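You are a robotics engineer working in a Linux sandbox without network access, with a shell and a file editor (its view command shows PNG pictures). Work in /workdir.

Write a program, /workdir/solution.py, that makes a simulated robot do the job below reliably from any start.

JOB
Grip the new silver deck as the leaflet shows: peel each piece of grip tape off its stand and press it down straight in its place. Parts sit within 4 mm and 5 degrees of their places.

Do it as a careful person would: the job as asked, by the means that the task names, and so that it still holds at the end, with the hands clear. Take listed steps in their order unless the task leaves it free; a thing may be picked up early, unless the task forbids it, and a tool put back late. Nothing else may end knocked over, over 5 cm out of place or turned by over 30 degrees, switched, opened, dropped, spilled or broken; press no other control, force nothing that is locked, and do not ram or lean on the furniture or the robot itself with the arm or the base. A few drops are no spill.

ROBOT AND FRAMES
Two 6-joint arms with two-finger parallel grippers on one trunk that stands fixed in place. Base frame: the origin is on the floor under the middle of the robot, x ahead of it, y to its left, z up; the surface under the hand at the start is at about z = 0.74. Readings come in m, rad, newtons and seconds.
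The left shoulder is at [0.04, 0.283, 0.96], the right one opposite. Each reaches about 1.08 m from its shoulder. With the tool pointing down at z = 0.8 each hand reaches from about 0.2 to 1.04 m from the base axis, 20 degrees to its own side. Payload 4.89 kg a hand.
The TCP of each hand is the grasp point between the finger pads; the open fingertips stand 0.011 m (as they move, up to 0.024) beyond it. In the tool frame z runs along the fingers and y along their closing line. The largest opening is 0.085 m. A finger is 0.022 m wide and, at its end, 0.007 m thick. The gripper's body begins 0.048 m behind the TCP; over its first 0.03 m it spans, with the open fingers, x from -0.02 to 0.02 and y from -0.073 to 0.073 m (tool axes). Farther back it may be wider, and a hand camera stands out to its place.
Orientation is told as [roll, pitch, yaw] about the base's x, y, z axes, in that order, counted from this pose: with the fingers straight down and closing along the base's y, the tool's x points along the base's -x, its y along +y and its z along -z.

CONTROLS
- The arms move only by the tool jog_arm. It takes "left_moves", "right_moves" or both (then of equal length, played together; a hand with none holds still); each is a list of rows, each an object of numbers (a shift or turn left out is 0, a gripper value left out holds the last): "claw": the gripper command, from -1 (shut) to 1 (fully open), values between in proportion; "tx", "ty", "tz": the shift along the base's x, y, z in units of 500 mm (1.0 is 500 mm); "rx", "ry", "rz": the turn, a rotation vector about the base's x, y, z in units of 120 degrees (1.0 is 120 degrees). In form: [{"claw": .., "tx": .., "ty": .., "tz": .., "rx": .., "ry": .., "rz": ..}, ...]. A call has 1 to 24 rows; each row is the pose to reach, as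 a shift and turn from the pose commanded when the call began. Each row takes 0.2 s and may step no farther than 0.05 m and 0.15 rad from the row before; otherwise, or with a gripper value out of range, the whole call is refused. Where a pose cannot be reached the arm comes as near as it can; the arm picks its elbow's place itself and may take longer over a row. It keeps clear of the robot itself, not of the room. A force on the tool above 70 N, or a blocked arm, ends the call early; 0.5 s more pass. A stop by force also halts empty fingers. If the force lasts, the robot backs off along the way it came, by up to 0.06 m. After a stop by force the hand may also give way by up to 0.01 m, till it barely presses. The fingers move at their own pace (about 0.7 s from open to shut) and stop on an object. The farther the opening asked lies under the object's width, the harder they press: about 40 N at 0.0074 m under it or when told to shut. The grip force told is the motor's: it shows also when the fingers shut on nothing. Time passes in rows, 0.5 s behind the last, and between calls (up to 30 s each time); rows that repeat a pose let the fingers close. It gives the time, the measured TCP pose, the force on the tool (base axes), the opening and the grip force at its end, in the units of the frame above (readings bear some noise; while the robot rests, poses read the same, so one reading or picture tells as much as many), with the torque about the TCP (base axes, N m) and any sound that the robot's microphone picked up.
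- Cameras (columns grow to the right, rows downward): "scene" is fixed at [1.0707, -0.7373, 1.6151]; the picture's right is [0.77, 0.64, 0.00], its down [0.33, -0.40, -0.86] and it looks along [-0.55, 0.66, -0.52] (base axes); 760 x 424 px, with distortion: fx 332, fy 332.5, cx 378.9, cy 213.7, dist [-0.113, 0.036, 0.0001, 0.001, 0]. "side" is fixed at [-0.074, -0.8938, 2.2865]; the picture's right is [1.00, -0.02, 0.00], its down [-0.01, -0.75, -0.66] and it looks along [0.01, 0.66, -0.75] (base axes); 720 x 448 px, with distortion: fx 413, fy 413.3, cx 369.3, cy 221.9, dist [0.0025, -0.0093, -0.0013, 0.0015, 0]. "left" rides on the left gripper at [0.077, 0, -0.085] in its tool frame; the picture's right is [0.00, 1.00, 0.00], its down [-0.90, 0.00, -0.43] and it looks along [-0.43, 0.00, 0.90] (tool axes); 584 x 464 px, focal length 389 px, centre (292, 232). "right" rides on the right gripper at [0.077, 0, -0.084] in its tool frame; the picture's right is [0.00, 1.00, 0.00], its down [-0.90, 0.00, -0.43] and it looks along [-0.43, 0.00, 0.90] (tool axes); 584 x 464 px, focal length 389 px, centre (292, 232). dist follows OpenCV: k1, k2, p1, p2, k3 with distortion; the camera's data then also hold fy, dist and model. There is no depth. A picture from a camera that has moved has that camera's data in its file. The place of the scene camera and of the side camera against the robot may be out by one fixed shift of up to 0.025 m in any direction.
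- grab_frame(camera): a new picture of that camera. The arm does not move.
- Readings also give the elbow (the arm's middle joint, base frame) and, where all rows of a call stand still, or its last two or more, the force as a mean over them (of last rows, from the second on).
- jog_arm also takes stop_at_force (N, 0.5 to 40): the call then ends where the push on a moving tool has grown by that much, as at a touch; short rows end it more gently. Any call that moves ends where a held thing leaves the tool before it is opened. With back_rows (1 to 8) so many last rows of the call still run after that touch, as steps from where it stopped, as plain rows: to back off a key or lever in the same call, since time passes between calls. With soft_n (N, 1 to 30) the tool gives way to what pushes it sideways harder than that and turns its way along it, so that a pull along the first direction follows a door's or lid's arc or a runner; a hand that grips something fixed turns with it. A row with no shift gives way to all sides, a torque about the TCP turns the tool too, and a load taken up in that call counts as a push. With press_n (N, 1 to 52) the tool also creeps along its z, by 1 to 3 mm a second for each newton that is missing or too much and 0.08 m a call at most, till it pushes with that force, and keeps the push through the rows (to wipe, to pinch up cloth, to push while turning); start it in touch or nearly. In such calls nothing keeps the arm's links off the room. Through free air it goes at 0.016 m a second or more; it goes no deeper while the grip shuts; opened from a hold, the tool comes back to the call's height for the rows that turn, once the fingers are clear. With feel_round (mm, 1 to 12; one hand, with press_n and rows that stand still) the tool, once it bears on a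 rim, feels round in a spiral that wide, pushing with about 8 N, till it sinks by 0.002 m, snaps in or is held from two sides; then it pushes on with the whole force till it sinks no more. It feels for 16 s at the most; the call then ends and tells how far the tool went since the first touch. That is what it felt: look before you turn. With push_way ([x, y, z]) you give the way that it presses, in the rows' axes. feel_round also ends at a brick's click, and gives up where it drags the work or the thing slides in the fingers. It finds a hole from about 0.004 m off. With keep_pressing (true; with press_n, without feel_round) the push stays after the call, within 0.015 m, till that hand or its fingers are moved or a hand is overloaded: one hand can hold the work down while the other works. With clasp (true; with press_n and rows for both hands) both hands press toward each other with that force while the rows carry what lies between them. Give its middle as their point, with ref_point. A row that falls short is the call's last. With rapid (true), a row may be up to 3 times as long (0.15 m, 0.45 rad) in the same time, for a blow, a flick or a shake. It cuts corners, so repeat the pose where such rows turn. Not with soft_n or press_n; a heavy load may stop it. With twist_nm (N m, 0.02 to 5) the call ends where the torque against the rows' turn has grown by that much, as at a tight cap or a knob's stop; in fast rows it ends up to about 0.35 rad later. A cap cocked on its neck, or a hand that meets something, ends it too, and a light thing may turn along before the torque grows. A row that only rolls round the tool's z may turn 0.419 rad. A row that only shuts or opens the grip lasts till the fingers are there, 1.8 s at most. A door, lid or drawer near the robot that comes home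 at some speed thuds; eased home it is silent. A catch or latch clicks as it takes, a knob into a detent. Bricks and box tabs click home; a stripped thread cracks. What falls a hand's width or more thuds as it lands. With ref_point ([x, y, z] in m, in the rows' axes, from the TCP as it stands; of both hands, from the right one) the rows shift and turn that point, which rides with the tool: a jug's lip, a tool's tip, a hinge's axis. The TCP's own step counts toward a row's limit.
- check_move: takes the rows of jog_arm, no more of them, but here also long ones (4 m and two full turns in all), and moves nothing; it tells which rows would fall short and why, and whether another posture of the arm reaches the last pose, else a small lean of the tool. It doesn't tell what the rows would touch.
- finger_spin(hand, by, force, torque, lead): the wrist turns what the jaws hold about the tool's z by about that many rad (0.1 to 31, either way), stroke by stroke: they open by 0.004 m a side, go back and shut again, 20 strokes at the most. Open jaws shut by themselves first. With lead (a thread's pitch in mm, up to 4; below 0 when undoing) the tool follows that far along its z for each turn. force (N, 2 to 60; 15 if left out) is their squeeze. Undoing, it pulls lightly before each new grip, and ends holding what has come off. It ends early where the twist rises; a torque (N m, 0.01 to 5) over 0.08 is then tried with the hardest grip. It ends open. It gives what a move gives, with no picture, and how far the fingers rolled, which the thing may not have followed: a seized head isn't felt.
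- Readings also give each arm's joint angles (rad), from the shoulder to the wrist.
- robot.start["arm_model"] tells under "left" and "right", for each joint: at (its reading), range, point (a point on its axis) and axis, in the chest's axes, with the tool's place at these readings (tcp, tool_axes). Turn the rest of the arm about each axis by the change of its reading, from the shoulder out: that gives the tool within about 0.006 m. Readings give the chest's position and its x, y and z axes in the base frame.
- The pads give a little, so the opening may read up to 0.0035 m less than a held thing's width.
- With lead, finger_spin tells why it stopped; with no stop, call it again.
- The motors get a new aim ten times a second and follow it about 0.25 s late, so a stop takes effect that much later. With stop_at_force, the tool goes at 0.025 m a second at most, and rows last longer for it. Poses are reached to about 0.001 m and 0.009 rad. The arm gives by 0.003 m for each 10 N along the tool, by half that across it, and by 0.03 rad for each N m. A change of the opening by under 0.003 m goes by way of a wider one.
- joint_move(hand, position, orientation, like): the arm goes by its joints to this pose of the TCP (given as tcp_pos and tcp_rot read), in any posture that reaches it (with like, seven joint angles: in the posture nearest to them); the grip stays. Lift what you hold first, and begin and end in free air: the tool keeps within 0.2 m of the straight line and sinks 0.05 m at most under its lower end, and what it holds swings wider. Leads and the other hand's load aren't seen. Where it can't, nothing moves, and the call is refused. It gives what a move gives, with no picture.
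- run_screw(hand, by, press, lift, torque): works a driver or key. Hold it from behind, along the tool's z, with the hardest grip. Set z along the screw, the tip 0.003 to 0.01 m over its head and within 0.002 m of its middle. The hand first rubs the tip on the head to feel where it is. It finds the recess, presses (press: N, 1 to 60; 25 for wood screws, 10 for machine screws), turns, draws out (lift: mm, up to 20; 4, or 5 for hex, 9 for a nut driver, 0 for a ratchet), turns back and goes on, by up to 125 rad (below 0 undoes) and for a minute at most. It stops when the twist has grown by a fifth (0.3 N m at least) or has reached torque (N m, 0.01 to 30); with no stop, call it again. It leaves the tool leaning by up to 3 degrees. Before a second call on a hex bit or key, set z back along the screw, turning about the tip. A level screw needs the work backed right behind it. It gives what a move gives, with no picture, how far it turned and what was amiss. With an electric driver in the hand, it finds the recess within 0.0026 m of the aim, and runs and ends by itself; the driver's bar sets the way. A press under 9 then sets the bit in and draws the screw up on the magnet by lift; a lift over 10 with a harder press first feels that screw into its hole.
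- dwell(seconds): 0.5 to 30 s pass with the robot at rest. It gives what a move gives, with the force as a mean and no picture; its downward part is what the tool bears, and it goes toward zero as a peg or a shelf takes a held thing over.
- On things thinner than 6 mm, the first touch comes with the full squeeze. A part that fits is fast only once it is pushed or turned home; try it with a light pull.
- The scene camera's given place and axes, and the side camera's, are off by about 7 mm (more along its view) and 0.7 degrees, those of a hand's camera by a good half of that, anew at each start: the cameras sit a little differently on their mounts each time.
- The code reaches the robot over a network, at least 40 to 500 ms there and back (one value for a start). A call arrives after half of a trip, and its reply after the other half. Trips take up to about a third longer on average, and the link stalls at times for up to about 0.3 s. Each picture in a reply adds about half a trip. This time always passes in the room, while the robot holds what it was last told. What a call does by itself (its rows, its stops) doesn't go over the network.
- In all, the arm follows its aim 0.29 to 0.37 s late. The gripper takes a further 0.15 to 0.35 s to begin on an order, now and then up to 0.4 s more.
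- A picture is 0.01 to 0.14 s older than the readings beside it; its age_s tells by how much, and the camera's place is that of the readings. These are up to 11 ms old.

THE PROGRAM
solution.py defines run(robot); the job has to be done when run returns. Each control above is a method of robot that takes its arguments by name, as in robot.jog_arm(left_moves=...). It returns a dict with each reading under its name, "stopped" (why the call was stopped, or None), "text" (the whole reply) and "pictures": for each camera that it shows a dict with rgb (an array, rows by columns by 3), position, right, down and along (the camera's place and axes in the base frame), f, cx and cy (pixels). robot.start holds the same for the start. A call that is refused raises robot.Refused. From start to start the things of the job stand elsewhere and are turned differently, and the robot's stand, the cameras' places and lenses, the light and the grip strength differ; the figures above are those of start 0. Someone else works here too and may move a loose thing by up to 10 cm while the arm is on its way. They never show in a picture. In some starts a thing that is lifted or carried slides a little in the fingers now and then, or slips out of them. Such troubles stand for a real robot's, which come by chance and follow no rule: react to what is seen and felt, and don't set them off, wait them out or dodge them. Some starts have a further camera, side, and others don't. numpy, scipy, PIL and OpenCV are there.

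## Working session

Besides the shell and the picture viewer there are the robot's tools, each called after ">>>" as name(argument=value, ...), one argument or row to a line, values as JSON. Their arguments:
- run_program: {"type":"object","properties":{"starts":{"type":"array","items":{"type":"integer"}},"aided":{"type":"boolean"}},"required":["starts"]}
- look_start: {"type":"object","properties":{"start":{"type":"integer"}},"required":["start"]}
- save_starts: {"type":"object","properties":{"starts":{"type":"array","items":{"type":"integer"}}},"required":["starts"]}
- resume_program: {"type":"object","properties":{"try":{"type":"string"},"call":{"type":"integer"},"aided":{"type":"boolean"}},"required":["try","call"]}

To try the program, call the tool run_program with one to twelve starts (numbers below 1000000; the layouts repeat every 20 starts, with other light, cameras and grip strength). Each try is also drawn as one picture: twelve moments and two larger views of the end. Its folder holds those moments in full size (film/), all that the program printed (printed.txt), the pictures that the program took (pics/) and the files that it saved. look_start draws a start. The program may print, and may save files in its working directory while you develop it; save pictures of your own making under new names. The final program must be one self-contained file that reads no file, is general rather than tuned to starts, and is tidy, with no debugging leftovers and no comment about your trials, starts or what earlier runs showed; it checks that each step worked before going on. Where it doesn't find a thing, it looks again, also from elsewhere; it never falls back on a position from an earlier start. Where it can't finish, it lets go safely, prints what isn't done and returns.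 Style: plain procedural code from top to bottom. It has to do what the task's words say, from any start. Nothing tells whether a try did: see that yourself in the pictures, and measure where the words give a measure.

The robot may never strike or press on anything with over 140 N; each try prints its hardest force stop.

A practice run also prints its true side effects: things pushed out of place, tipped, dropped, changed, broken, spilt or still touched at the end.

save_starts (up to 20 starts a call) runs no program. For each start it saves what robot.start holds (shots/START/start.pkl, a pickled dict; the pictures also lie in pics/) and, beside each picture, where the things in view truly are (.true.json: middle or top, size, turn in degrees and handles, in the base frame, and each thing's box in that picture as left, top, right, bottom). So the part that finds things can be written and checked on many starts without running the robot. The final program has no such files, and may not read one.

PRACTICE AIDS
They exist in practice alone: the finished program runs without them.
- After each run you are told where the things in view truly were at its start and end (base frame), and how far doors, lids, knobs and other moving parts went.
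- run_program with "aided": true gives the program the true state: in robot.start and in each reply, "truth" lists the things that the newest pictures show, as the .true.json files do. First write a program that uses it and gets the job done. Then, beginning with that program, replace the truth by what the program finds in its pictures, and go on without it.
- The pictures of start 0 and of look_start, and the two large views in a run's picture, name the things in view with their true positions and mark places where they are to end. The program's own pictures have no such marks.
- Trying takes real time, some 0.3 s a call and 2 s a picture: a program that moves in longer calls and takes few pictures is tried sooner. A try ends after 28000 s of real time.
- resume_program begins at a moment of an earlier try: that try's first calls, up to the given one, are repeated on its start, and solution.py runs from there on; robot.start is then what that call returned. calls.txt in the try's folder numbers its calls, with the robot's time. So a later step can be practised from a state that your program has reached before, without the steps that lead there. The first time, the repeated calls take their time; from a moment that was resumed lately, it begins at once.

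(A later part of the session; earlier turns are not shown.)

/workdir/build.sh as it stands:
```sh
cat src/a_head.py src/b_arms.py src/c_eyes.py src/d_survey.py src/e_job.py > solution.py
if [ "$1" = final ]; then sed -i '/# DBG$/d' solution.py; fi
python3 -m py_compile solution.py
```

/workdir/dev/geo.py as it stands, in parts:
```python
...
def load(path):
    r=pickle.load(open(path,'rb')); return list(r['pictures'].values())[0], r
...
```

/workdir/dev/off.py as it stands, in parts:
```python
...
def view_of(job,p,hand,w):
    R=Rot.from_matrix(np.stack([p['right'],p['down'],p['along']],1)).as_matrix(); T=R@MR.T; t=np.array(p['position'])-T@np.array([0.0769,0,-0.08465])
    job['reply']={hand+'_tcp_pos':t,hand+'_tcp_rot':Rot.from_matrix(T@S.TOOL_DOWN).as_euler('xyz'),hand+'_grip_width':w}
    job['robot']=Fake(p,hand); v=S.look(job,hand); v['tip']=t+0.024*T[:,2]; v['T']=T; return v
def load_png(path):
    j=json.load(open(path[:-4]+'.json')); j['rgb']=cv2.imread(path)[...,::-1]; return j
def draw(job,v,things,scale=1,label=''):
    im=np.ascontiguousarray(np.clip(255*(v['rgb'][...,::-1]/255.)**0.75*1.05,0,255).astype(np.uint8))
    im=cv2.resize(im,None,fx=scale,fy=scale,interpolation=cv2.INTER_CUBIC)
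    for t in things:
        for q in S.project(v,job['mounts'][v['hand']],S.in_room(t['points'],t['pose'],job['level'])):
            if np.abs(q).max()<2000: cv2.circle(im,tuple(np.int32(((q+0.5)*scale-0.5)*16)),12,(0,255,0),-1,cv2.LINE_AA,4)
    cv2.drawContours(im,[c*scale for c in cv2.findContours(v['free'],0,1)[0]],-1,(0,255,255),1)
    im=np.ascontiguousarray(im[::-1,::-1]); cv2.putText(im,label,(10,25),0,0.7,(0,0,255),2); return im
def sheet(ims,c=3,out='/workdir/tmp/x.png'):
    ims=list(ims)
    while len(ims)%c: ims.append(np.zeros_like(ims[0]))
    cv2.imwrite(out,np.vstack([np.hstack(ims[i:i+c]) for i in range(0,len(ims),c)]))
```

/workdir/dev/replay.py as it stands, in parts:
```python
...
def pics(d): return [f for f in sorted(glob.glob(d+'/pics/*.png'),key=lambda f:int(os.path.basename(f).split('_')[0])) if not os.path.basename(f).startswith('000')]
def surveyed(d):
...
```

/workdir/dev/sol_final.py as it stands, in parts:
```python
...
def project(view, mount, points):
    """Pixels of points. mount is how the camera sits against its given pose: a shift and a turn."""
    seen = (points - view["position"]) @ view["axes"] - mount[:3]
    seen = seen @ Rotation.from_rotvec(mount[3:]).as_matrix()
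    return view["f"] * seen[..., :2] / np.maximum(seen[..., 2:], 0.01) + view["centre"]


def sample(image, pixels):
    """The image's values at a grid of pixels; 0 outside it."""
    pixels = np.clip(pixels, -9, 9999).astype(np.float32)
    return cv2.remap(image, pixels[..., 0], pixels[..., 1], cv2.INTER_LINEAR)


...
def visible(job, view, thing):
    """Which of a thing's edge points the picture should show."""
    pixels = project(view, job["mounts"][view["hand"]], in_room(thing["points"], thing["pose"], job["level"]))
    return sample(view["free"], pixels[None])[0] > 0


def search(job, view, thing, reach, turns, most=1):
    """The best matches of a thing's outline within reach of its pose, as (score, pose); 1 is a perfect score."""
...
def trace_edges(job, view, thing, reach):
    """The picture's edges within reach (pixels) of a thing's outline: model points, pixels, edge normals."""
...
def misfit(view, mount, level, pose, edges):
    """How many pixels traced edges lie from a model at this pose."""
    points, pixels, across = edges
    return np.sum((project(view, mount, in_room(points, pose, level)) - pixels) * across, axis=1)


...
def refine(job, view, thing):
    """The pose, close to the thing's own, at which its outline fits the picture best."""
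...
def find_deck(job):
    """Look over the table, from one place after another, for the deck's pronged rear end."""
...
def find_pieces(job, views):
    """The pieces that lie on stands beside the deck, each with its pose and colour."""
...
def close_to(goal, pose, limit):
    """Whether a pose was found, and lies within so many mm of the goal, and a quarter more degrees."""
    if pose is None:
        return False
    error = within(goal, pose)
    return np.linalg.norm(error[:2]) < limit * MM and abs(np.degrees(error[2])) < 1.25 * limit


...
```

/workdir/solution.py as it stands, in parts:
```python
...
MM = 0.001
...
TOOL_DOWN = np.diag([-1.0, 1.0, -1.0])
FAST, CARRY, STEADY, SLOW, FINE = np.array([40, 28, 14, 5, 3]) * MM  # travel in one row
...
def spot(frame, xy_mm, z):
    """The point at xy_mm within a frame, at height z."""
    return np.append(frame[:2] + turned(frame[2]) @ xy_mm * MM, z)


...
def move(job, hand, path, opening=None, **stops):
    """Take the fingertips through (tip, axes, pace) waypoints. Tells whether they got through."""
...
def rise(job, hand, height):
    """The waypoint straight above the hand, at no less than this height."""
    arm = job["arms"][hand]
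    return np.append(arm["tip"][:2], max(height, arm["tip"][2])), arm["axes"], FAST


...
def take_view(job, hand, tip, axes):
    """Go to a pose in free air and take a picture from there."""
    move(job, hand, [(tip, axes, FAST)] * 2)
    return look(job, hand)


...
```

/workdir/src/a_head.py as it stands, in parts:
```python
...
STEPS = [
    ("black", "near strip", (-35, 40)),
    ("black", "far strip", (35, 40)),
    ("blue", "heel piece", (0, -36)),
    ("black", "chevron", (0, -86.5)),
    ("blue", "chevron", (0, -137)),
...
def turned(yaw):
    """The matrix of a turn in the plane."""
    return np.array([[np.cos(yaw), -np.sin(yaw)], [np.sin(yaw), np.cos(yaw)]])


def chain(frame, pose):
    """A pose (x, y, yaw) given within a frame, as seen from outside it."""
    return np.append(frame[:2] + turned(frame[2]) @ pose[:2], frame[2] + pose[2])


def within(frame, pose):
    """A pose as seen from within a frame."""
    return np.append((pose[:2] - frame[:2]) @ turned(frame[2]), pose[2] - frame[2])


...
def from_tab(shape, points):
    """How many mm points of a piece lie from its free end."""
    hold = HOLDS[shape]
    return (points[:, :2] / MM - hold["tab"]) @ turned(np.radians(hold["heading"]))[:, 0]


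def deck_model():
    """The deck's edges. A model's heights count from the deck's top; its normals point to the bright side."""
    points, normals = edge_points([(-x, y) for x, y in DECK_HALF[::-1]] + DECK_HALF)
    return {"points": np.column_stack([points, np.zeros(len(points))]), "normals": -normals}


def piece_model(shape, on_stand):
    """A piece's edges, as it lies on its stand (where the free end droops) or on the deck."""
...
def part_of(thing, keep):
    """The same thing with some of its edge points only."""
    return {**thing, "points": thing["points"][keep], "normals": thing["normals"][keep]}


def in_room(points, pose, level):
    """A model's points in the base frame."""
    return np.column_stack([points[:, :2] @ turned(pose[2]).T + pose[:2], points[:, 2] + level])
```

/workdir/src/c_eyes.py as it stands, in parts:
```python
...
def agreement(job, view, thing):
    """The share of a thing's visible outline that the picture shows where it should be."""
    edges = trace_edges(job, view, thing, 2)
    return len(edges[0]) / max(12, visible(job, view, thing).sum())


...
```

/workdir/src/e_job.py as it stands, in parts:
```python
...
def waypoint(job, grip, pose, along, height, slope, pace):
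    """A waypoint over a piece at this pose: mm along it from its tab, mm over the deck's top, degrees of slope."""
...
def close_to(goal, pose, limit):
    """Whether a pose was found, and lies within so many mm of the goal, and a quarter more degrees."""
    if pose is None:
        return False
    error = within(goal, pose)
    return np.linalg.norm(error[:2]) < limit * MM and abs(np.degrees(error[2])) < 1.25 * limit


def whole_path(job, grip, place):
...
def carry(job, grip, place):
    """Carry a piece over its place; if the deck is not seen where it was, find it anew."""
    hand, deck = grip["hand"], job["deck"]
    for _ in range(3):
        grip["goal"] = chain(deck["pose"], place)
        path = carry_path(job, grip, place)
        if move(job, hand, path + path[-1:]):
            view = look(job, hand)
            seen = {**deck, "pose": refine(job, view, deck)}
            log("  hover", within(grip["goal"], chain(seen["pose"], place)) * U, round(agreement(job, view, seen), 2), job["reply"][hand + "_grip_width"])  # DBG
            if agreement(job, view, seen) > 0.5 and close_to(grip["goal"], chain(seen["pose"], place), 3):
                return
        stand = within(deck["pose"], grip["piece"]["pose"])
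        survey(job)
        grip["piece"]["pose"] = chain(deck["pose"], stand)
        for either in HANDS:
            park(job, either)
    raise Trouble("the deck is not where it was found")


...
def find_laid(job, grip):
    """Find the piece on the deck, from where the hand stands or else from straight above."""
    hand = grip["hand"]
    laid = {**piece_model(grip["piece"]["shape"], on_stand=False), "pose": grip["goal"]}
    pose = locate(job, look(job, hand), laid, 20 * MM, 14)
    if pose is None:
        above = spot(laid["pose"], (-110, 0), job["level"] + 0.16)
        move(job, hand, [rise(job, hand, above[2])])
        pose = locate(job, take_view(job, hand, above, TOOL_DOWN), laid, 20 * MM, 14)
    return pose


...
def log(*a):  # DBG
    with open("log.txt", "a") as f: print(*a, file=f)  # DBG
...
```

View /workdir/tmp/x.png

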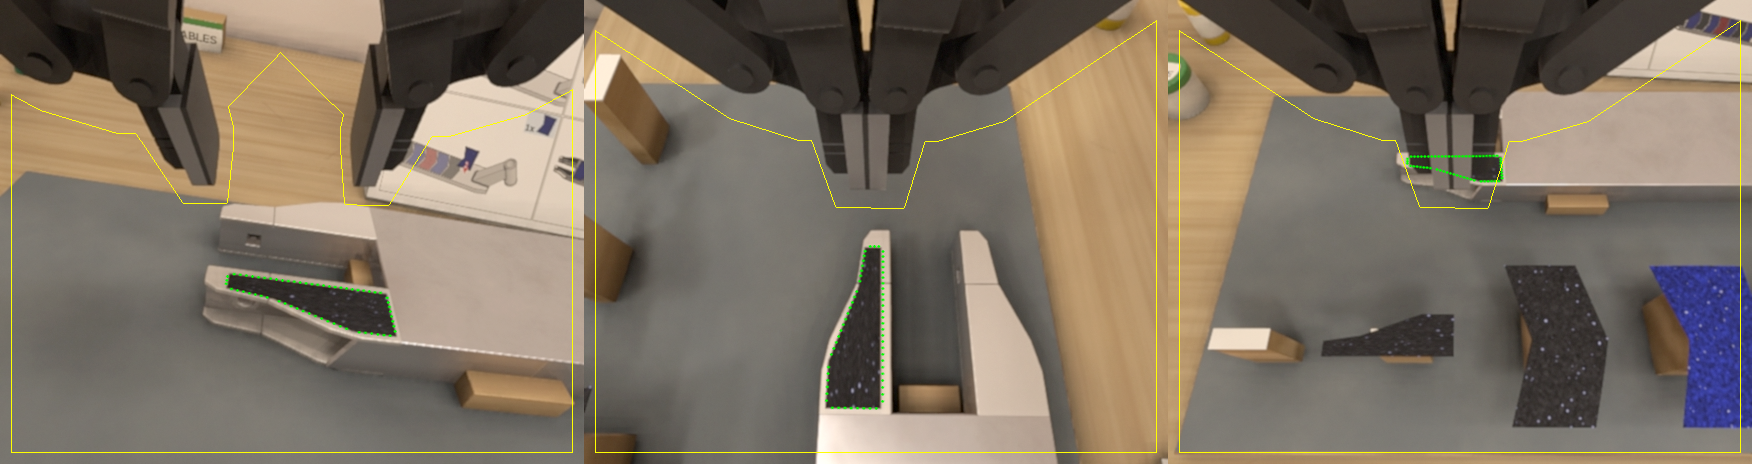

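```bash
cd /workdir; nproc; cat > dev/margins.py <<'E'
import sys; sys.path.insert(0,'/workdir/dev')
from replay import *
from multiprocessing import Pool
cv2.setNumThreads(1)
def cases(d):
    """(kind, step, view, thing, reach, swing) for each picture after the survey"""
    job=surveyed(d); fs=pics(d)[9:]; k=-1; kind='pressed'; prev=None
    for f in fs:
        hand='left' if 'left' in f else 'right'; p=load_png(f); tip=view_of(job,p,hand,0.0)['tip']; h=(tip[2]-job['level'])*1000
        if kind=='pressed':
            if d.endswith('111') and k==0: return
            kind='pick';k+=1
        elif kind=='pick': kind='peeled'
        elif kind=='peeled': kind='hover'
        elif h<30: kind='loose' if kind=='lay' and int(os.path.basename(f).split('_')[0])-prev<=2 else 'lay'
        elif kind in('lay','loose'): kind='released'
        else: kind='pressed'
        prev=int(os.path.basename(f).split('_')[0])
        v=view_of(job,p,hand,{'pick':.03,'loose':.012,'released':.044}.get(kind,0.0005))
        col,shape,pl=S.STEPS[k]; goal=S.chain(job['deck']['pose'],np.append(pl,0)*S.MM); m={**S.piece_model(shape,False),'pose':goal}
        if kind=='pick': piece=min([q for q in job['pieces'] if (q['colour'],q['shape'])==(col,shape)],key=lambda q:abs(q['pose'][1]-tip[1]+(0.07 if k<2 else 0)))
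        if kind=='pick': yield job,kind,k,v,piece,.012,4,f
        elif kind=='peeled': yield job,kind,k,v,piece,.012,8,f
        elif kind=='hover': yield job,kind,k,v,job['deck'],0,0,f
        elif kind in('lay','loose'): yield job,kind,k,v,S.part_of(m,S.from_tab(shape,m['points'])>38),.016,14,f
        else: yield job,kind,k,v,m,.02,14,f
def share(job,v,t,r): return len(S.trace_edges(job,v,t,r)[0])/max(12,S.visible(job,v,t).sum())
def one(d):
    out=[]
    for job,kind,k,v,t,reach,swing,f in cases(d):
        sc,p=S.search(job,v,t,reach,np.arange(-swing,swing+1,2))[0] if reach else (0,t['pose'])
        q={**t,'pose':S.refine(job,v,{**t,'pose':p})}
        e=S.trace_edges(job,v,q,4); mis=S.misfit(v,job['mounts'][v['hand']],job['level'],q['pose'],e) if len(e[0]) else [np.nan]
        out.append((d,kind,k,f,S.visible(job,v,q).mean(),sc,share(job,v,q,2),share(job,v,q,3),share(job,v,q,4),np.mean(mis),*(S.within(t['pose'],q['pose'])*U),*(q['pose']*U)))
    return out
if __name__=='__main__':
    with Pool(min(6,os.cpu_count())) as P: R=sum(P.map(one,sorted(glob.glob('runs/03[01]_start*'))),[])
    pickle.dump(R,open(sys.argv[1],'wb'))
    for kind in 'pick peeled hover lay loose released pressed'.split():
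        for name,sel in (('strip',lambda k:k<2),('wide',lambda k:k>=2)):
            A=np.array([r[4:10] for r in R if r[1]==kind and sel(r[2])])
            print('%-9s%-6s%4d'%(kind,name,len(A)),'min',np.nanmin(A,0),'med',np.nanmedian(A,0),'max',np.nanmax(A,0))
E
OMP_NUM_THREADS=1 OPENBLAS_NUM_THREADS=1 python3 dev/margins.py tmp/m0.pkl
```

```text
2
pick     strip   47 min [ 1.    0.86  0.98  1.    1.   -0.38] med [ 1.    0.89  1.    1.    1.   -0.06] max [1.   0.91 1.   1.   1.   0.25]
pick     wide   161 min [ 0.53  0.48  0.87  0.87  0.88 -0.26] med [1.   0.84 0.98 0.98 0.99 0.16] max [1.   0.89 1.   1.   1.   0.67]
peeled   strip   47 min [ 1.    0.06  0.    0.    0.   -1.44] med [ 1.    0.15  0.    0.    0.   -0.03] max [1.   0.22 0.19 0.19 0.19 1.33]
peeled   wide   161 min [ 0.66  0.05  0.    0.    0.   -3.21] med [1.   0.15 0.02 0.03 0.04 0.16] max [1.   0.24 0.15 0.17 0.18 2.69]
hover    strip   47 min [ 0.34  0.    0.52  0.52  0.52 -0.15] med [0.66 0.   0.83 0.83 0.83 0.07] max [0.74 0.   1.   1.   1.   0.47]
hover    wide   161 min [ 0.14  0.    0.83  0.83  0.81 -0.39] med [ 0.22  0.    1.    1.    1.   -0.03] max [0.37 0.   1.   1.   1.   0.5 ]
lay      strip   61 min [ 1.    0.78  0.74  0.79  0.79 -0.71] med [ 1.    0.95  1.    1.    1.   -0.19] max [1.   0.96 1.   1.   1.   0.26]
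lay      wide   244 min [ 0.62  0.61  0.78  0.8   0.85 -0.23] med [0.89 0.85 1.   1.   1.   0.14] max [1.   0.95 1.   1.   1.   0.55]
loose    strip   50 min [ 0.88  0.84  0.97  1.    1.   -0.65] med [ 1.    0.95  1.    1.    1.   -0.17] max [1.   0.96 1.   1.   1.   0.2 ]
loose    wide   158 min [ 0.58  0.57  0.98  1.    1.   -0.2 ] med [0.85 0.82 1.   1.   1.   0.11] max [0.94 0.9  1.   1.   1.   0.45]
released strip   47 min [ 1.    0.94  0.98  1.    1.   -0.41] med [1.   0.95 1.   1.   1.   0.15] max [1.   0.96 1.   1.   1.   0.59]
released wide   161 min [ 0.66  0.66  0.99  1.    1.   -0.15] med [1.   0.95 1.   1.   1.   0.43] max [1.   0.96 1.   1.   1.   1.  ]
pressed  strip   47 min [1.   0.92 0.58 1.   1.   0.08] med [1.   0.96 1.   1.   1.   0.63] max [1.   0.96 1.   1.   1.   1.22]
pressed  wide   161 min [ 0.87  0.82  0.86  1.    1.   -0.11] med [1.   0.95 1.   1.   1.   0.48] max [1.   0.96 1.   1.   1.   1.06]
```

```bash
cd /workdir; cat > tmp/t3.py <<'E'
import sys; sys.path.insert(0,'/workdir/dev')
from margins import *
R=pickle.load(open('tmp/m0.pkl','rb'))
H=sorted([r for r in R if r[1]=='hover'],key=lambda r:r[7])
print([(r[0][-3:],r[2],round(r[7],2)) for r in H[:25]])
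D=np.array([r[10:13] for r in H]); 
ims=[]
for r in H[:3]+H[22:25]:
    job=surveyed(r[0]); v=view_of(job,load_png(r[3]),'left',0.0005); t={**job['deck'],'pose':np.array(r[13:16])/U}
    e=S.trace_edges(job,v,t,3); im=draw(job,v,[t],1,'%s %d %.2f'%(r[0][-3:],r[2],r[7]))
    for q in e[1]: cv2.circle(im,(int(583-q[0]),int(463-q[1])),2,(0,0,255),-1)
    ims.append(im)
sheet(ims)
# the same views with the deck taken to lie elsewhere
rng=np.random.default_rng(0); out=[]
for r in [r for r in H if r[2]<2]:
    job=surveyed(r[0]); v=view_of(job,load_png(r[3]),'left',0.0005)
    for _ in range(10):
        a=rng.uniform(0,7); m=rng.uniform(.01,.1); t={**job['deck'],'pose':job['deck']['pose']+[m*np.cos(a),m*np.sin(a),0]}
        q={**t,'pose':S.refine(job,v,t)}
        if S.close_to(t['pose'],q['pose'],3): out.append(share(job,v,q,3))
print(len(out),np.sort(out)[::-1][:30])
E
python3 tmp/t3.py
```

```text
[('t76', 1, np.float64(0.52)), ('106', 1, np.float64(0.58)), ('119', 1, np.float64(0.59)), ('t78', 1, np.float64(0.64)), ('117', 0, np.float64(0.66)), ('106', 0, np.float64(0.66)), ('t77', 0, np.float64(0.69)), ('101', 0, np.float64(0.72)), ('t70', 0, np.float64(0.72)), ('t76', 0, np.float64(0.73)), ('100', 1, np.float64(0.74)), ('117', 1, np.float64(0.74)), ('t65', 0, np.float64(0.75)), ('111', 0, np.float64(0.75)), ('t77', 1, np.float64(0.75)), ('t70', 1, np.float64(0.76)), ('t73', 1, np.float64(0.76)), ('t69', 0, np.float64(0.77)), ('t63', 0, np.float64(0.8)), ('119', 0, np.float64(0.8)), ('t65', 1, np.float64(0.81)), ('104', 0, np.float64(0.83)), ('112', 4, np.float64(0.83)), ('t78', 0, np.float64(0.83)), ('t75', 0, np.float64(0.83))]
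272 [0.69 0.66 0.61 0.61 0.6  0.6  0.52 0.52 0.5  0.48 0.44 0.43 0.42 0.4  0.4  0.39 0.39 0.38 0.36 0.34 0.34 0.33 0.33 0.33 0.32 0.31 0.31 0.31 0.3  0.3 ]
```

View /workdir/tmp/x.png

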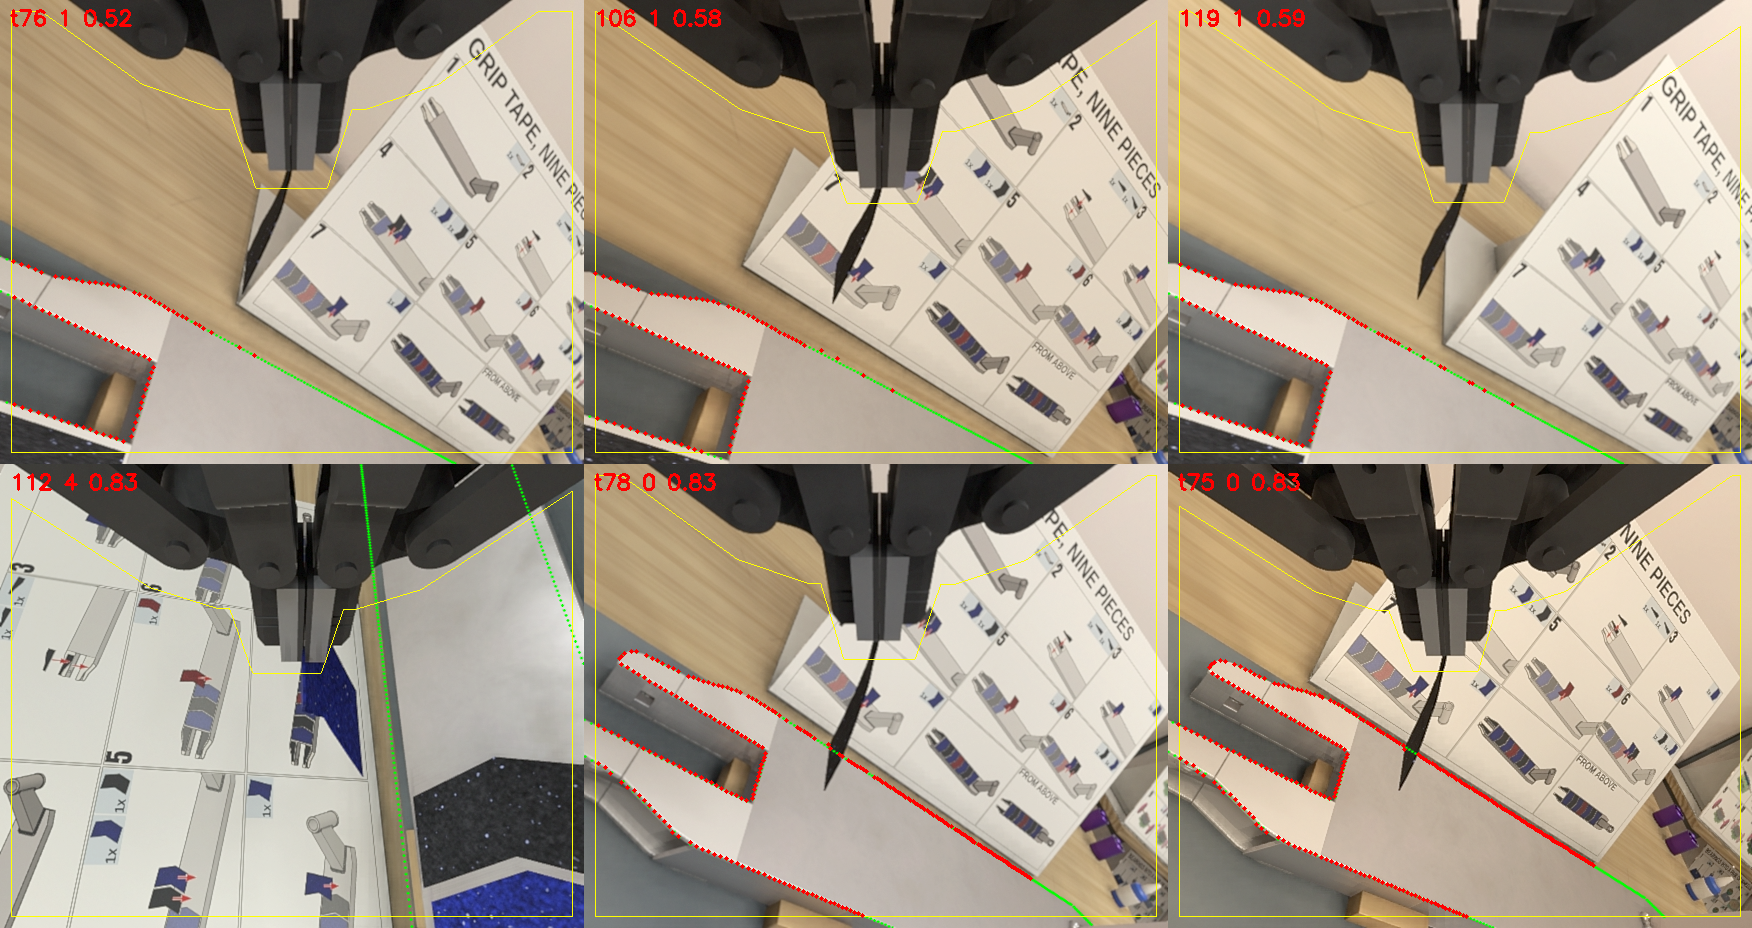

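```bash
cd /workdir; cat > tmp/t4.py <<'E'
import sys; sys.path.insert(0,'/workdir/dev')
from margins import *
R=pickle.load(open('tmp/m0.pkl','rb'))
rng=np.random.default_rng(0); res={}
for r in R:
    if r[1]=='pick' and r[2]==0: job=surveyed(r[0]); deck=job['deck']
    if r[1]=='pressed':
        e=S.piece_model(S.STEPS[r[2]][1],False); on=S.within(deck['pose'],np.array(r[13:16])/U)
        deck['points']=np.vstack([deck['points'],S.in_room(e['points'],on,0)]); deck['normals']=np.vstack([deck['normals'],e['normals']@S.turned(on[2]).T])
    if r[1]!='hover': continue
    v=view_of(job,load_png(r[3]),'left' if 'left' in r[3] else 'right',0.0005); place=np.append(S.STEPS[r[2]][2],0)*S.MM
    shifts=[np.zeros(3)]+[np.array([m*np.cos(a),m*np.sin(a),0]) for a,m in zip(rng.uniform(0,7,5),rng.uniform(.01,.1,5))]
    for rad in (.09,.13,9):
        near=S.part_of(deck,np.linalg.norm(deck['points'][:,:2]-place[:2],axis=1)<rad)
        for i,s in enumerate(shifts):
            t={**near,'pose':deck['pose']+s}; q={**t,'pose':S.refine(job,v,t)}
            e=S.within(S.chain(t['pose'],place),S.chain(q['pose'],place))*U
            res.setdefault((rad,min(r[2],2)==2,i>0),[]).append((share(job,v,q,3),np.hypot(*e[:2]),abs(e[2]),S.visible(job,v,q).sum()))
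for k,a in sorted(res.items()):
    a=np.array(a)
    if k[2]: print(k,'moved but accepted',((a[:,0]>.5)&(a[:,1]<3)&(a[:,2]<3.75)).sum(),'of',len(a))
    else: print(k,'lowest',np.sort(a[:,0])[:5],'worst shift',np.sort(a[:,1])[-4:],a[:,2].max().round(1),'fewest points',a[:,3].min())
E
python3 tmp/t4.py
```

```text
(0.09, False, False) lowest [0.93 0.95 0.96 1.   1.  ] worst shift [1.28 1.29 1.31 1.37] 0.3 fewest points 92.0
(0.09, False, True) moved but accepted 1 of 235
(0.09, True, False) lowest [0.77 0.8  0.82 0.83 0.85] worst shift [1.95 2.07 2.2  2.21] 0.9 fewest points 52.0
(0.09, True, True) moved but accepted 27 of 805
(0.13, False, False) lowest [0.83 0.86 0.88 0.89 0.9 ] worst shift [1.26 1.27 1.32 1.37] 0.2 fewest points 106.0
(0.13, False, True) moved but accepted 4 of 235
(0.13, True, False) lowest [0.81 0.81 0.83 0.84 0.86] worst shift [1.94 2.06 2.15 2.21] 0.9 fewest points 80.0
(0.13, True, True) moved but accepted 28 of 805
(9, False, False) lowest [0.56 0.6  0.63 0.66 0.66] worst shift [1.26 1.27 1.31 1.35] 0.2 fewest points 153.0
(9, False, True) moved but accepted 3 of 235
(9, True, False) lowest [0.81 0.81 0.83 0.84 0.86] worst shift [1.94 2.06 2.15 2.23] 0.9 fewest points 101.0
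(9, True, True) moved but accepted 25 of 805
```

```bash
cd /workdir; cat > tmp/t5.py <<'E'
import sys; sys.path.insert(0,'/workdir/dev')
from margins import *
def ratios(job,v,piece):
    inside=S.in_room(piece["points"]*[0.4,0.4,1],piece["pose"],job["level"]); px=S.project(v,job["mounts"][v["hand"]],inside)
    r,g,b=np.median(S.sample(v["rgb"],px[None])[0],axis=0)+10
    return r/max(g,b),b/max(r,g)
def one(d):
    job={'mounts':{h:np.zeros(6) for h in S.HANDS},'level':S.FIRST_LEVEL,'deck':S.deck_model(),'pieces':[]}
    fs=pics(d); it=iter(fs); out={'d':d,'col':[]}
    S.take_view=lambda job,hand,tip,axes: view_of(job,load_png(next(it)),hand,0.085); S.park=lambda *a:None
    got=[]; se=S.search
    def rec(job,v,t,*a,**k):
        m=se(job,v,t,*a,**k); got.append((t.get('shape'),m,v)); return m
    S.search=rec
    S.find_deck(job); out['deck']=[g[1][0][0] for g in got]; got.clear()
    vs=[view_of(job,load_png(fs[len(out['deck'])]),'left',.085),view_of(job,load_png(fs[len(out['deck'])+4]),'right',.085)]
    P=S.find_pieces(job,vs); S.search=se
    best=[];rival=[]
    for p in P:
        near=[(sc,sh,v) for sh,m,v in got for sc,q in m if np.linalg.norm((q-p['pose'])[:2])<.06]
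        sc,_,v=max(near,key=lambda x:x[0]); best.append(sc); rival.append(sc-max([s for s,sh,_ in near if sh!=p['shape']]+[0])); out['col'].append((p['colour'],*ratios(job,v,p)))
    out['best']=min(best);out['rival']=min(rival);out['n']=len(P)
    out['false']=max([sc for sh,m,v in got for sc,q in m if all(np.linalg.norm((q-p['pose'])[:2])>.06 for p in P) and .09<-S.within(job['deck']['pose'],q)[0]<.3]+[0])
    if '027' not in d:
        out['col']+=[(t['colour'],*ratios(j,v,t)) for j,kind,k,v,t,*_ in cases(d) if kind=='pick']
    return out
if __name__=='__main__':
    with Pool(2) as P: R=P.map(one,sorted(glob.glob('runs/03[01]_start*')+glob.glob('runs/027_start*')))
    for k in ('best','rival','false','n'): print(k,np.sort([r[k] for r in R])[[0,1,2,-3,-2,-1]])
    print('deck',sorted(np.round(r['deck'],2).tolist() for r in R)[:6])
    for c in ('black','blue','red'):
        a=np.array([x[1:] for r in R for x in r['col'] if x[0]==c]); print(c,len(a),'red ratio',a[:,0].min().round(2),a[:,0].max().round(2),'blue ratio',a[:,1].min().round(2),a[:,1].max().round(2))
E
OMP_NUM_THREADS=1 OPENBLAS_NUM_THREADS=1 timeout 570 python3 tmp/t5.py
```

```text
best [0.72 0.76 0.77 0.83 0.83 0.83]
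rival [0.1  0.1  0.1  0.13 0.14 0.15]
false [0.   0.   0.3  0.35 0.35 0.35]
n [9 9 9 9 9 9]
deck [[0.77], [0.78], [0.8], [0.81], [0.82], [0.83]]
black 237 red ratio 0.91 1.18 blue ratio 0.8 1.07
blue 236 red ratio 0.27 0.38 blue ratio 2.34 3.05
red 59 red ratio 3.36 4.36 blue ratio 0.22 0.3
```

```bash
cd /workdir; python3 - <<'E'
def sub(f,a,b):
    s=open(f).read(); assert s.count(a)==1,(f,a,s.count(a)); open(f,'w').write(s.replace(a,b))
sub('src/c_eyes.py','    edges = trace_edges(job, view, thing, 2)\n','    edges = trace_edges(job, view, thing, 3)\n')
sub('src/e_job.py','''    hand, deck = grip["hand"], job["deck"]
    for _ in range(3):
        grip["goal"]''','''    hand, deck = grip["hand"], job["deck"]
    near_place = np.linalg.norm(deck["points"][:, :2] - place[:2], axis=1) < 0.1
    for _ in range(3):
        grip["goal"]''')
sub('src/e_job.py','''            seen = {**deck, "pose": refine(job, view, deck)}
''','''            seen = part_of(deck, near_place)
            seen["pose"] = refine(job, view, seen)
''')
sub('src/e_job.py','''    """Find the piece on the deck, from where the hand stands or else from straight above."""''','''    """Find the piece on the deck, from where the hand stands or else from other places over it."""''')
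sub('src/e_job.py','''    if pose is None:
        above = spot(laid["pose"], (-110, 0), job["level"] + 0.16)
        move(job, hand, [rise(job, hand, above[2])])
        pose = locate(job, take_view(job, hand, above, TOOL_DOWN), laid, 20 * MM, 14)
    return pose
''','''    for along, height, slope in (5, 90, 80), (0, 120, 65):
        if pose is None:
            tip, axes, _ = waypoint(job, grip, grip["goal"], along, height, slope, FAST)
            pose = locate(job, take_view(job, hand, tip, axes), laid, 20 * MM, 14)
    return pose
''')
E
cat > dev/force.py <<'E'


# ---- test harness: forces the further looks
_find_laid, _locate = find_laid, locate
def find_laid(job, grip):
    global locate
    count = []
    def fake(job, view, thing, *a):
        pose = _locate(job, view, thing, *a)
        count.append(1)
        log("  look", len(count), None if pose is None else (within(grip["goal"], pose) * U, round(agreement(job, view, {**thing, "pose": pose}), 2), visible(job, view, thing).mean().round(2)))
        return pose if len(count) == 3 else None
    locate = fake
    try:
        return _find_laid(job, grip)
    finally:
        locate = _locate
def do_step(job, colour, shape, place, _do=do_step):
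    if shape not in ("far strip", "toe piece"):
        return False
    return _do(job, colour, shape, place)
E
bash build.sh; cat dev/force.py >> solution.py; python3 -m py_compile solution.py
```

```text
(no output)
```

>>> run_program(
  starts=[111,118],
)

```text
start 111: the program ran to its end; ended at 287 s after 131 calls; force stops 0; side effects: none; picture: runs/032_start111/film.png
truly, at the start (base frame, m): black grip tape strip middle [0.572, 0.267, 0.812], turned -90.0 degrees; black grip tape strip middle [0.57, 0.172, 0.812], turned -90.0 degrees; blue grip tape heel piece middle [0.571, -0.212, 0.811], turned -90.0 degrees; black grip tape chevron middle [0.571, 0.073, 0.811], turned -90.0 degrees; blue grip tape chevron middle [0.571, -0.397, 0.811], turned -90.0 degrees; red grip tape chevron middle [0.571, -0.115, 0.811], turned -90.0 degrees; blue grip tape chevron middle [0.571, -0.491, 0.811], turned -90.0 degrees; black grip tape chevron middle [0.571, -0.303, 0.811], turned -90.0 degrees; blue grip tape toe piece middle [0.571, -0.021, 0.811], turned -90.0 degrees; grip tape kit board middle [0.666, -0.12, 0.776], turned -90.0 degrees
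truly, at the end (base frame, m): black grip tape strip middle [0.597, 0.249, 0.753], turned -96.0 degrees; black grip tape strip middle [0.783, 0.134, 0.78], turned -90.0 degrees; blue grip tape heel piece middle [0.571, -0.212, 0.811], turned -90.0 degrees; black grip tape chevron middle [0.571, 0.073, 0.811], turned -90.0 degrees; blue grip tape chevron middle [0.571, -0.397, 0.811], turned -90.0 degrees; red grip tape chevron middle [0.571, -0.115, 0.811], turned -90.0 degrees; blue grip tape chevron middle [0.571, -0.491, 0.811], turned -90.0 degrees; black grip tape chevron middle [0.571, -0.303, 0.811], turned -90.0 degrees; blue grip tape toe piece middle [0.751, -0.243, 0.78], turned -89.0 degrees; white axle bolt pack middle [0.646, 0.55, 0.751], turned -86.0 degrees
Not done: piece 1, the black near strip, is not pressed down in its place.
Not done: piece 3, the blue heel piece, is not pressed down in its place.
Not done: piece 4, the black chevron, is not pressed down in its place.
Not done: piece 5, the blue chevron, is not pressed down in its place.
Not done: piece 6, the red chevron, is not pressed down in its place.
Not done: piece 7, the blue chevron, is not pressed down in its place.
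Not done: piece 8, the black chevron, is not pressed down in its place.

start 118: the program ran to its end; ended at 369 s after 162 calls; force stops 0; side effects: none; picture: runs/032_start118/film.png
truly, at the start (base frame, m): black grip tape strip middle [0.772, 0.367, 0.812], turned -90.0 degrees; black grip tape strip middle [0.77, 0.272, 0.812], turned -90.0 degrees; blue grip tape heel piece middle [0.771, -0.112, 0.811], turned -90.0 degrees; black grip tape chevron middle [0.771, 0.173, 0.811], turned -90.0 degrees; blue grip tape chevron middle [0.771, -0.297, 0.811], turned -90.0 degrees; red grip tape chevron middle [0.771, -0.015, 0.811], turned -90.0 degrees; blue grip tape chevron middle [0.771, -0.391, 0.811], turned -90.0 degrees; black grip tape chevron middle [0.771, -0.203, 0.811], turned -90.0 degrees; blue grip tape toe piece middle [0.771, 0.079, 0.811], turned -90.0 degrees
truly, at the end (base frame, m): black grip tape strip middle [0.755, 0.36, 0.763], turned -70.0 degrees; black grip tape strip middle [0.983, 0.235, 0.78], turned -90.0 degrees; blue grip tape heel piece middle [0.771, -0.112, 0.811], turned -90.0 degrees; black grip tape chevron middle [0.771, 0.173, 0.811], turned -90.0 degrees; blue grip tape chevron middle [0.771, -0.297, 0.811], turned -90.0 degrees; red grip tape chevron middle [0.771, -0.015, 0.811], turned -90.0 degrees; blue grip tape chevron middle [0.771, -0.391, 0.811], turned -90.0 degrees; black grip tape chevron middle [0.771, -0.203, 0.811], turned -90.0 degrees; blue grip tape toe piece middle [0.951, -0.144, 0.78], turned -90.0 degrees
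Not done: piece 1, the black near strip, is not pressed down in its place.
Not done: piece 3, the blue heel piece, is not pressed down in its place.
Not done: piece 4, the black chevron, is not pressed down in its place.
Not done: piece 5, the blue chevron, is not pressed down in its place.
Not done: piece 6, the red chevron, is not pressed down in its place.
Not done: piece 7, the blue chevron, is not pressed down in its place.
Not done: piece 8, the black chevron, is not pressed down in its place.
```

```bash
cd /workdir; grep -h -E "look|STOP|hover|lay |pressed|grip" runs/032_*/log.txt | cut -c1-150; python3 -c "
import cv2,numpy as np,glob
fs=sorted(glob.glob('runs/032_start111/pics/*_left.png'))
t=[cv2.imread(f) for f in fs[6:8]+[fs[7]]]; 
gs=sorted(glob.glob('runs/032_start118/pics/*_right.png'))
cv2.imwrite('tmp/x.png',np.vstack([np.hstack([cv2.imread(f) for f in (fs[6],fs[7],fs[-1])]),np.hstack([cv2.imread(f) for f in gs[-3:]])]))
"
```

```text
  grip black far strip left 25 0.704
STOP left stopped in row 4 (left hand): the force on the tool changed by as much as was asked; the commanded pose now lies on the row's line, as far a
  grip black far strip left 25 0.704
  hover [ 0.89 -0.34  0.05] 0.95 0.0007
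  lay [0.05 0.33 0.11] 0.0007 [-0.2, -0.3, 0.9]
  look 1 (array([ 0.78, -0.07, -0.1 ]), np.float64(1.0), np.float64(1.0))
  look 2 (array([ 0.84, -0.98, -0.17]), np.float64(1.0), np.float64(1.0))
  look 3 (array([ 1.1 , -0.86, -0.2 ]), np.float64(1.0), np.float64(1.0))
  look 1 (array([ 1.14,  0.21, -0.27]), np.float64(1.0), np.float64(1.0))
  look 2 (array([ 1.17, -0.84, -0.08]), np.float64(1.0), np.float64(1.0))
  look 3 (array([ 0.88, -1.1 , -0.15]), np.float64(1.0), np.float64(1.0))
  pressed [ 0.88 -1.1  -0.15] 188.3 [785.91 131.54   0.02]
  grip blue toe piece right 0 0.702
  hover [ 0.23 -0.86  0.08] 1.0 0.0006
  lay [-0.93  0.21  0.5 ] 0.0006 [0.8, 0.2, -0.2]
  look 1 (array([-1.  ,  0.41,  0.63]), np.float64(1.0), np.float64(0.91))
  look 2 (array([-0.94,  0.26,  0.65]), np.float64(1.0), np.float64(1.0))
  look 3 (array([-0.75,  0.18,  0.65]), np.float64(1.0), np.float64(1.0))
  look 1 (array([-0.59,  0.37,  0.66]), np.float64(1.0), np.float64(1.0))
  look 2 (array([-0.46,  0.26,  0.69]), np.float64(1.0), np.float64(0.96))
  look 3 (array([-0.4 ,  0.29,  0.68]), np.float64(1.0), np.float64(1.0))
  pressed [-0.4   0.29  0.68] 283.0 [ 750.74 -246.17    0.85]
  grip black far strip left 25 0.888
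STOP left stopped in row 3 (left hand): the force on the tool changed by as much as was asked; the commanded pose now lies on the row's line, as far a
  grip black far strip left 25 0.887
STOP left stopped in row 3 (left hand): the force on the tool changed by as much as was asked; the commanded pose now lies on the row's line, as far a
  grip black far strip left 25 0.888
  hover [ 0.37 -0.22  0.1 ] 1.0 0.0008
  lay [-0.07  1.09 -0.39] 0.0008 [-0.1, -0.9, -1.2]
  look 1 (array([-0.41,  1.44, -0.28]), np.float64(1.0), np.float64(1.0))
  look 2 (array([ 0.21,  1.07, -0.15]), np.float64(1.0), np.float64(1.0))
  look 3 (array([ 0.06,  1.01, -0.2 ]), np.float64(1.0), np.float64(1.0))
  look 1 (array([ 0.72,  1.26, -0.3 ]), np.float64(1.0), np.float64(1.0))
  look 2 (array([ 0.11,  1.14, -0.27]), np.float64(1.0), np.float64(1.0))
  look 3 (array([ 0.02,  0.75, -0.21]), np.float64(1.0), np.float64(1.0))
  pressed [ 0.02  0.75 -0.21] 261.8 [985.48 233.06  -0.14]
  grip blue toe piece right 0 0.94
  hover [ 0.79 -0.93 -0.13] 1.0 0.001
  lay [0.53 0.13 0.39] 0.001 [-2.3, 3.1, 0.9]
  look 1 (array([0.44, 0.34, 0.38]), np.float64(1.0), np.float64(0.95))
  look 2 (array([0.21, 0.44, 0.44]), np.float64(1.0), np.float64(1.0))
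  look 3 (array([0.08, 0.37, 0.44]), np.float64(1.0), np.float64(1.0))
  look 1 (array([0.71, 0.46, 0.41]), np.float64(1.0), np.float64(1.0))
  look 2 (array([1.06, 0.62, 0.43]), np.float64(1.0), np.float64(1.0))
  look 3 (array([0.82, 0.6 , 0.48]), np.float64(1.0), np.float64(1.0))
  pressed [0.82 0.6  0.48] 363.2 [ 951.77 -146.14    0.55]
```

View /workdir/tmp/x.png

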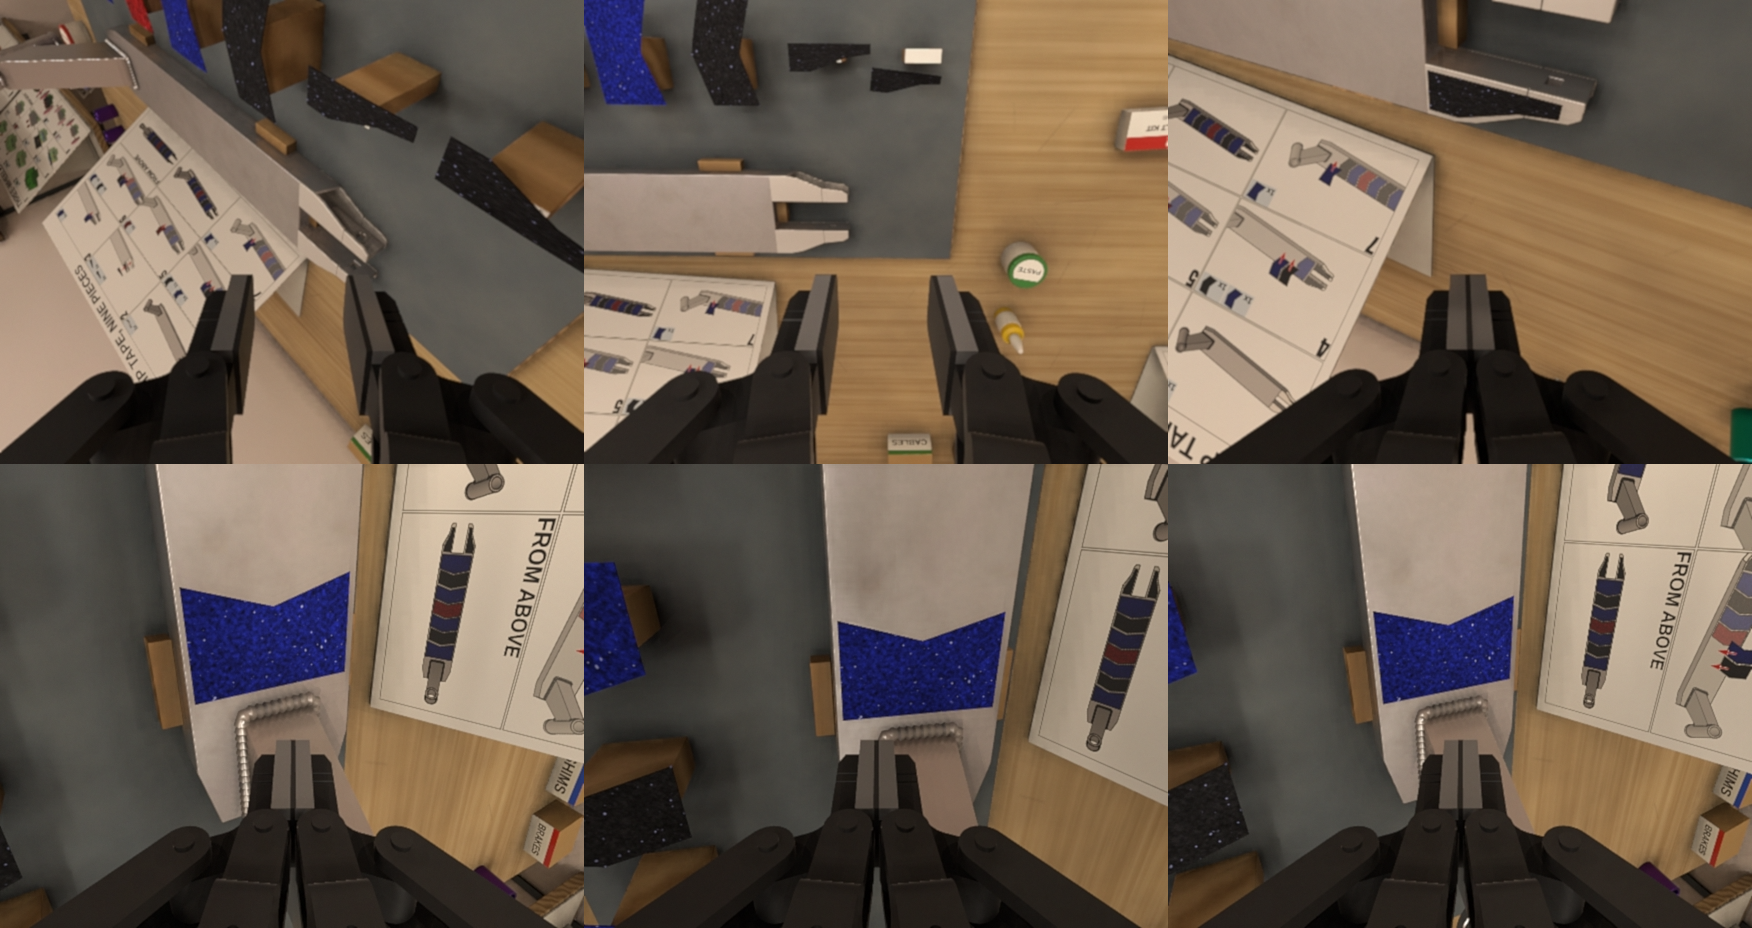

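```bash
cd /workdir; bash build.sh final; grep -n "DBG\|harness\|FORCE \| log(" solution.py; awk 'length>120' solution.py; diff dev/sol_final.py solution.py; cp solution.py dev/sol_final2.py
```

```text
77:PRESS_FORCE = 24
704:                depth = float(np.clip(depth + (PRESS_FORCE - force) * 0.4 * MM, 4 * MM, 20 * MM))
357c357
<     edges = trace_edges(job, view, thing, 2)
---
>     edges = trace_edges(job, view, thing, 3)
601a602
>     near_place = np.linalg.norm(deck["points"][:, :2] - place[:2], axis=1) < 0.1
607c608,609
<             seen = {**deck, "pose": refine(job, view, deck)}
---
>             seen = part_of(deck, near_place)
>             seen["pose"] = refine(job, view, seen)
712c714
<     """Find the piece on the deck, from where the hand stands or else from straight above."""
---
>     """Find the piece on the deck, from where the hand stands or else from other places over it."""
716,719c718,721
<     if pose is None:
<         above = spot(laid["pose"], (-110, 0), job["level"] + 0.16)
<         move(job, hand, [rise(job, hand, above[2])])
<         pose = locate(job, take_view(job, hand, above, TOOL_DOWN), laid, 20 * MM, 14)
---
>     for along, height, slope in (5, 90, 80), (0, 120, 65):
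>         if pose is None:
>             tip, axes, _ = waypoint(job, grip, grip["goal"], along, height, slope, FAST)
>             pose = locate(job, take_view(job, hand, tip, axes), laid, 20 * MM, 14)
```

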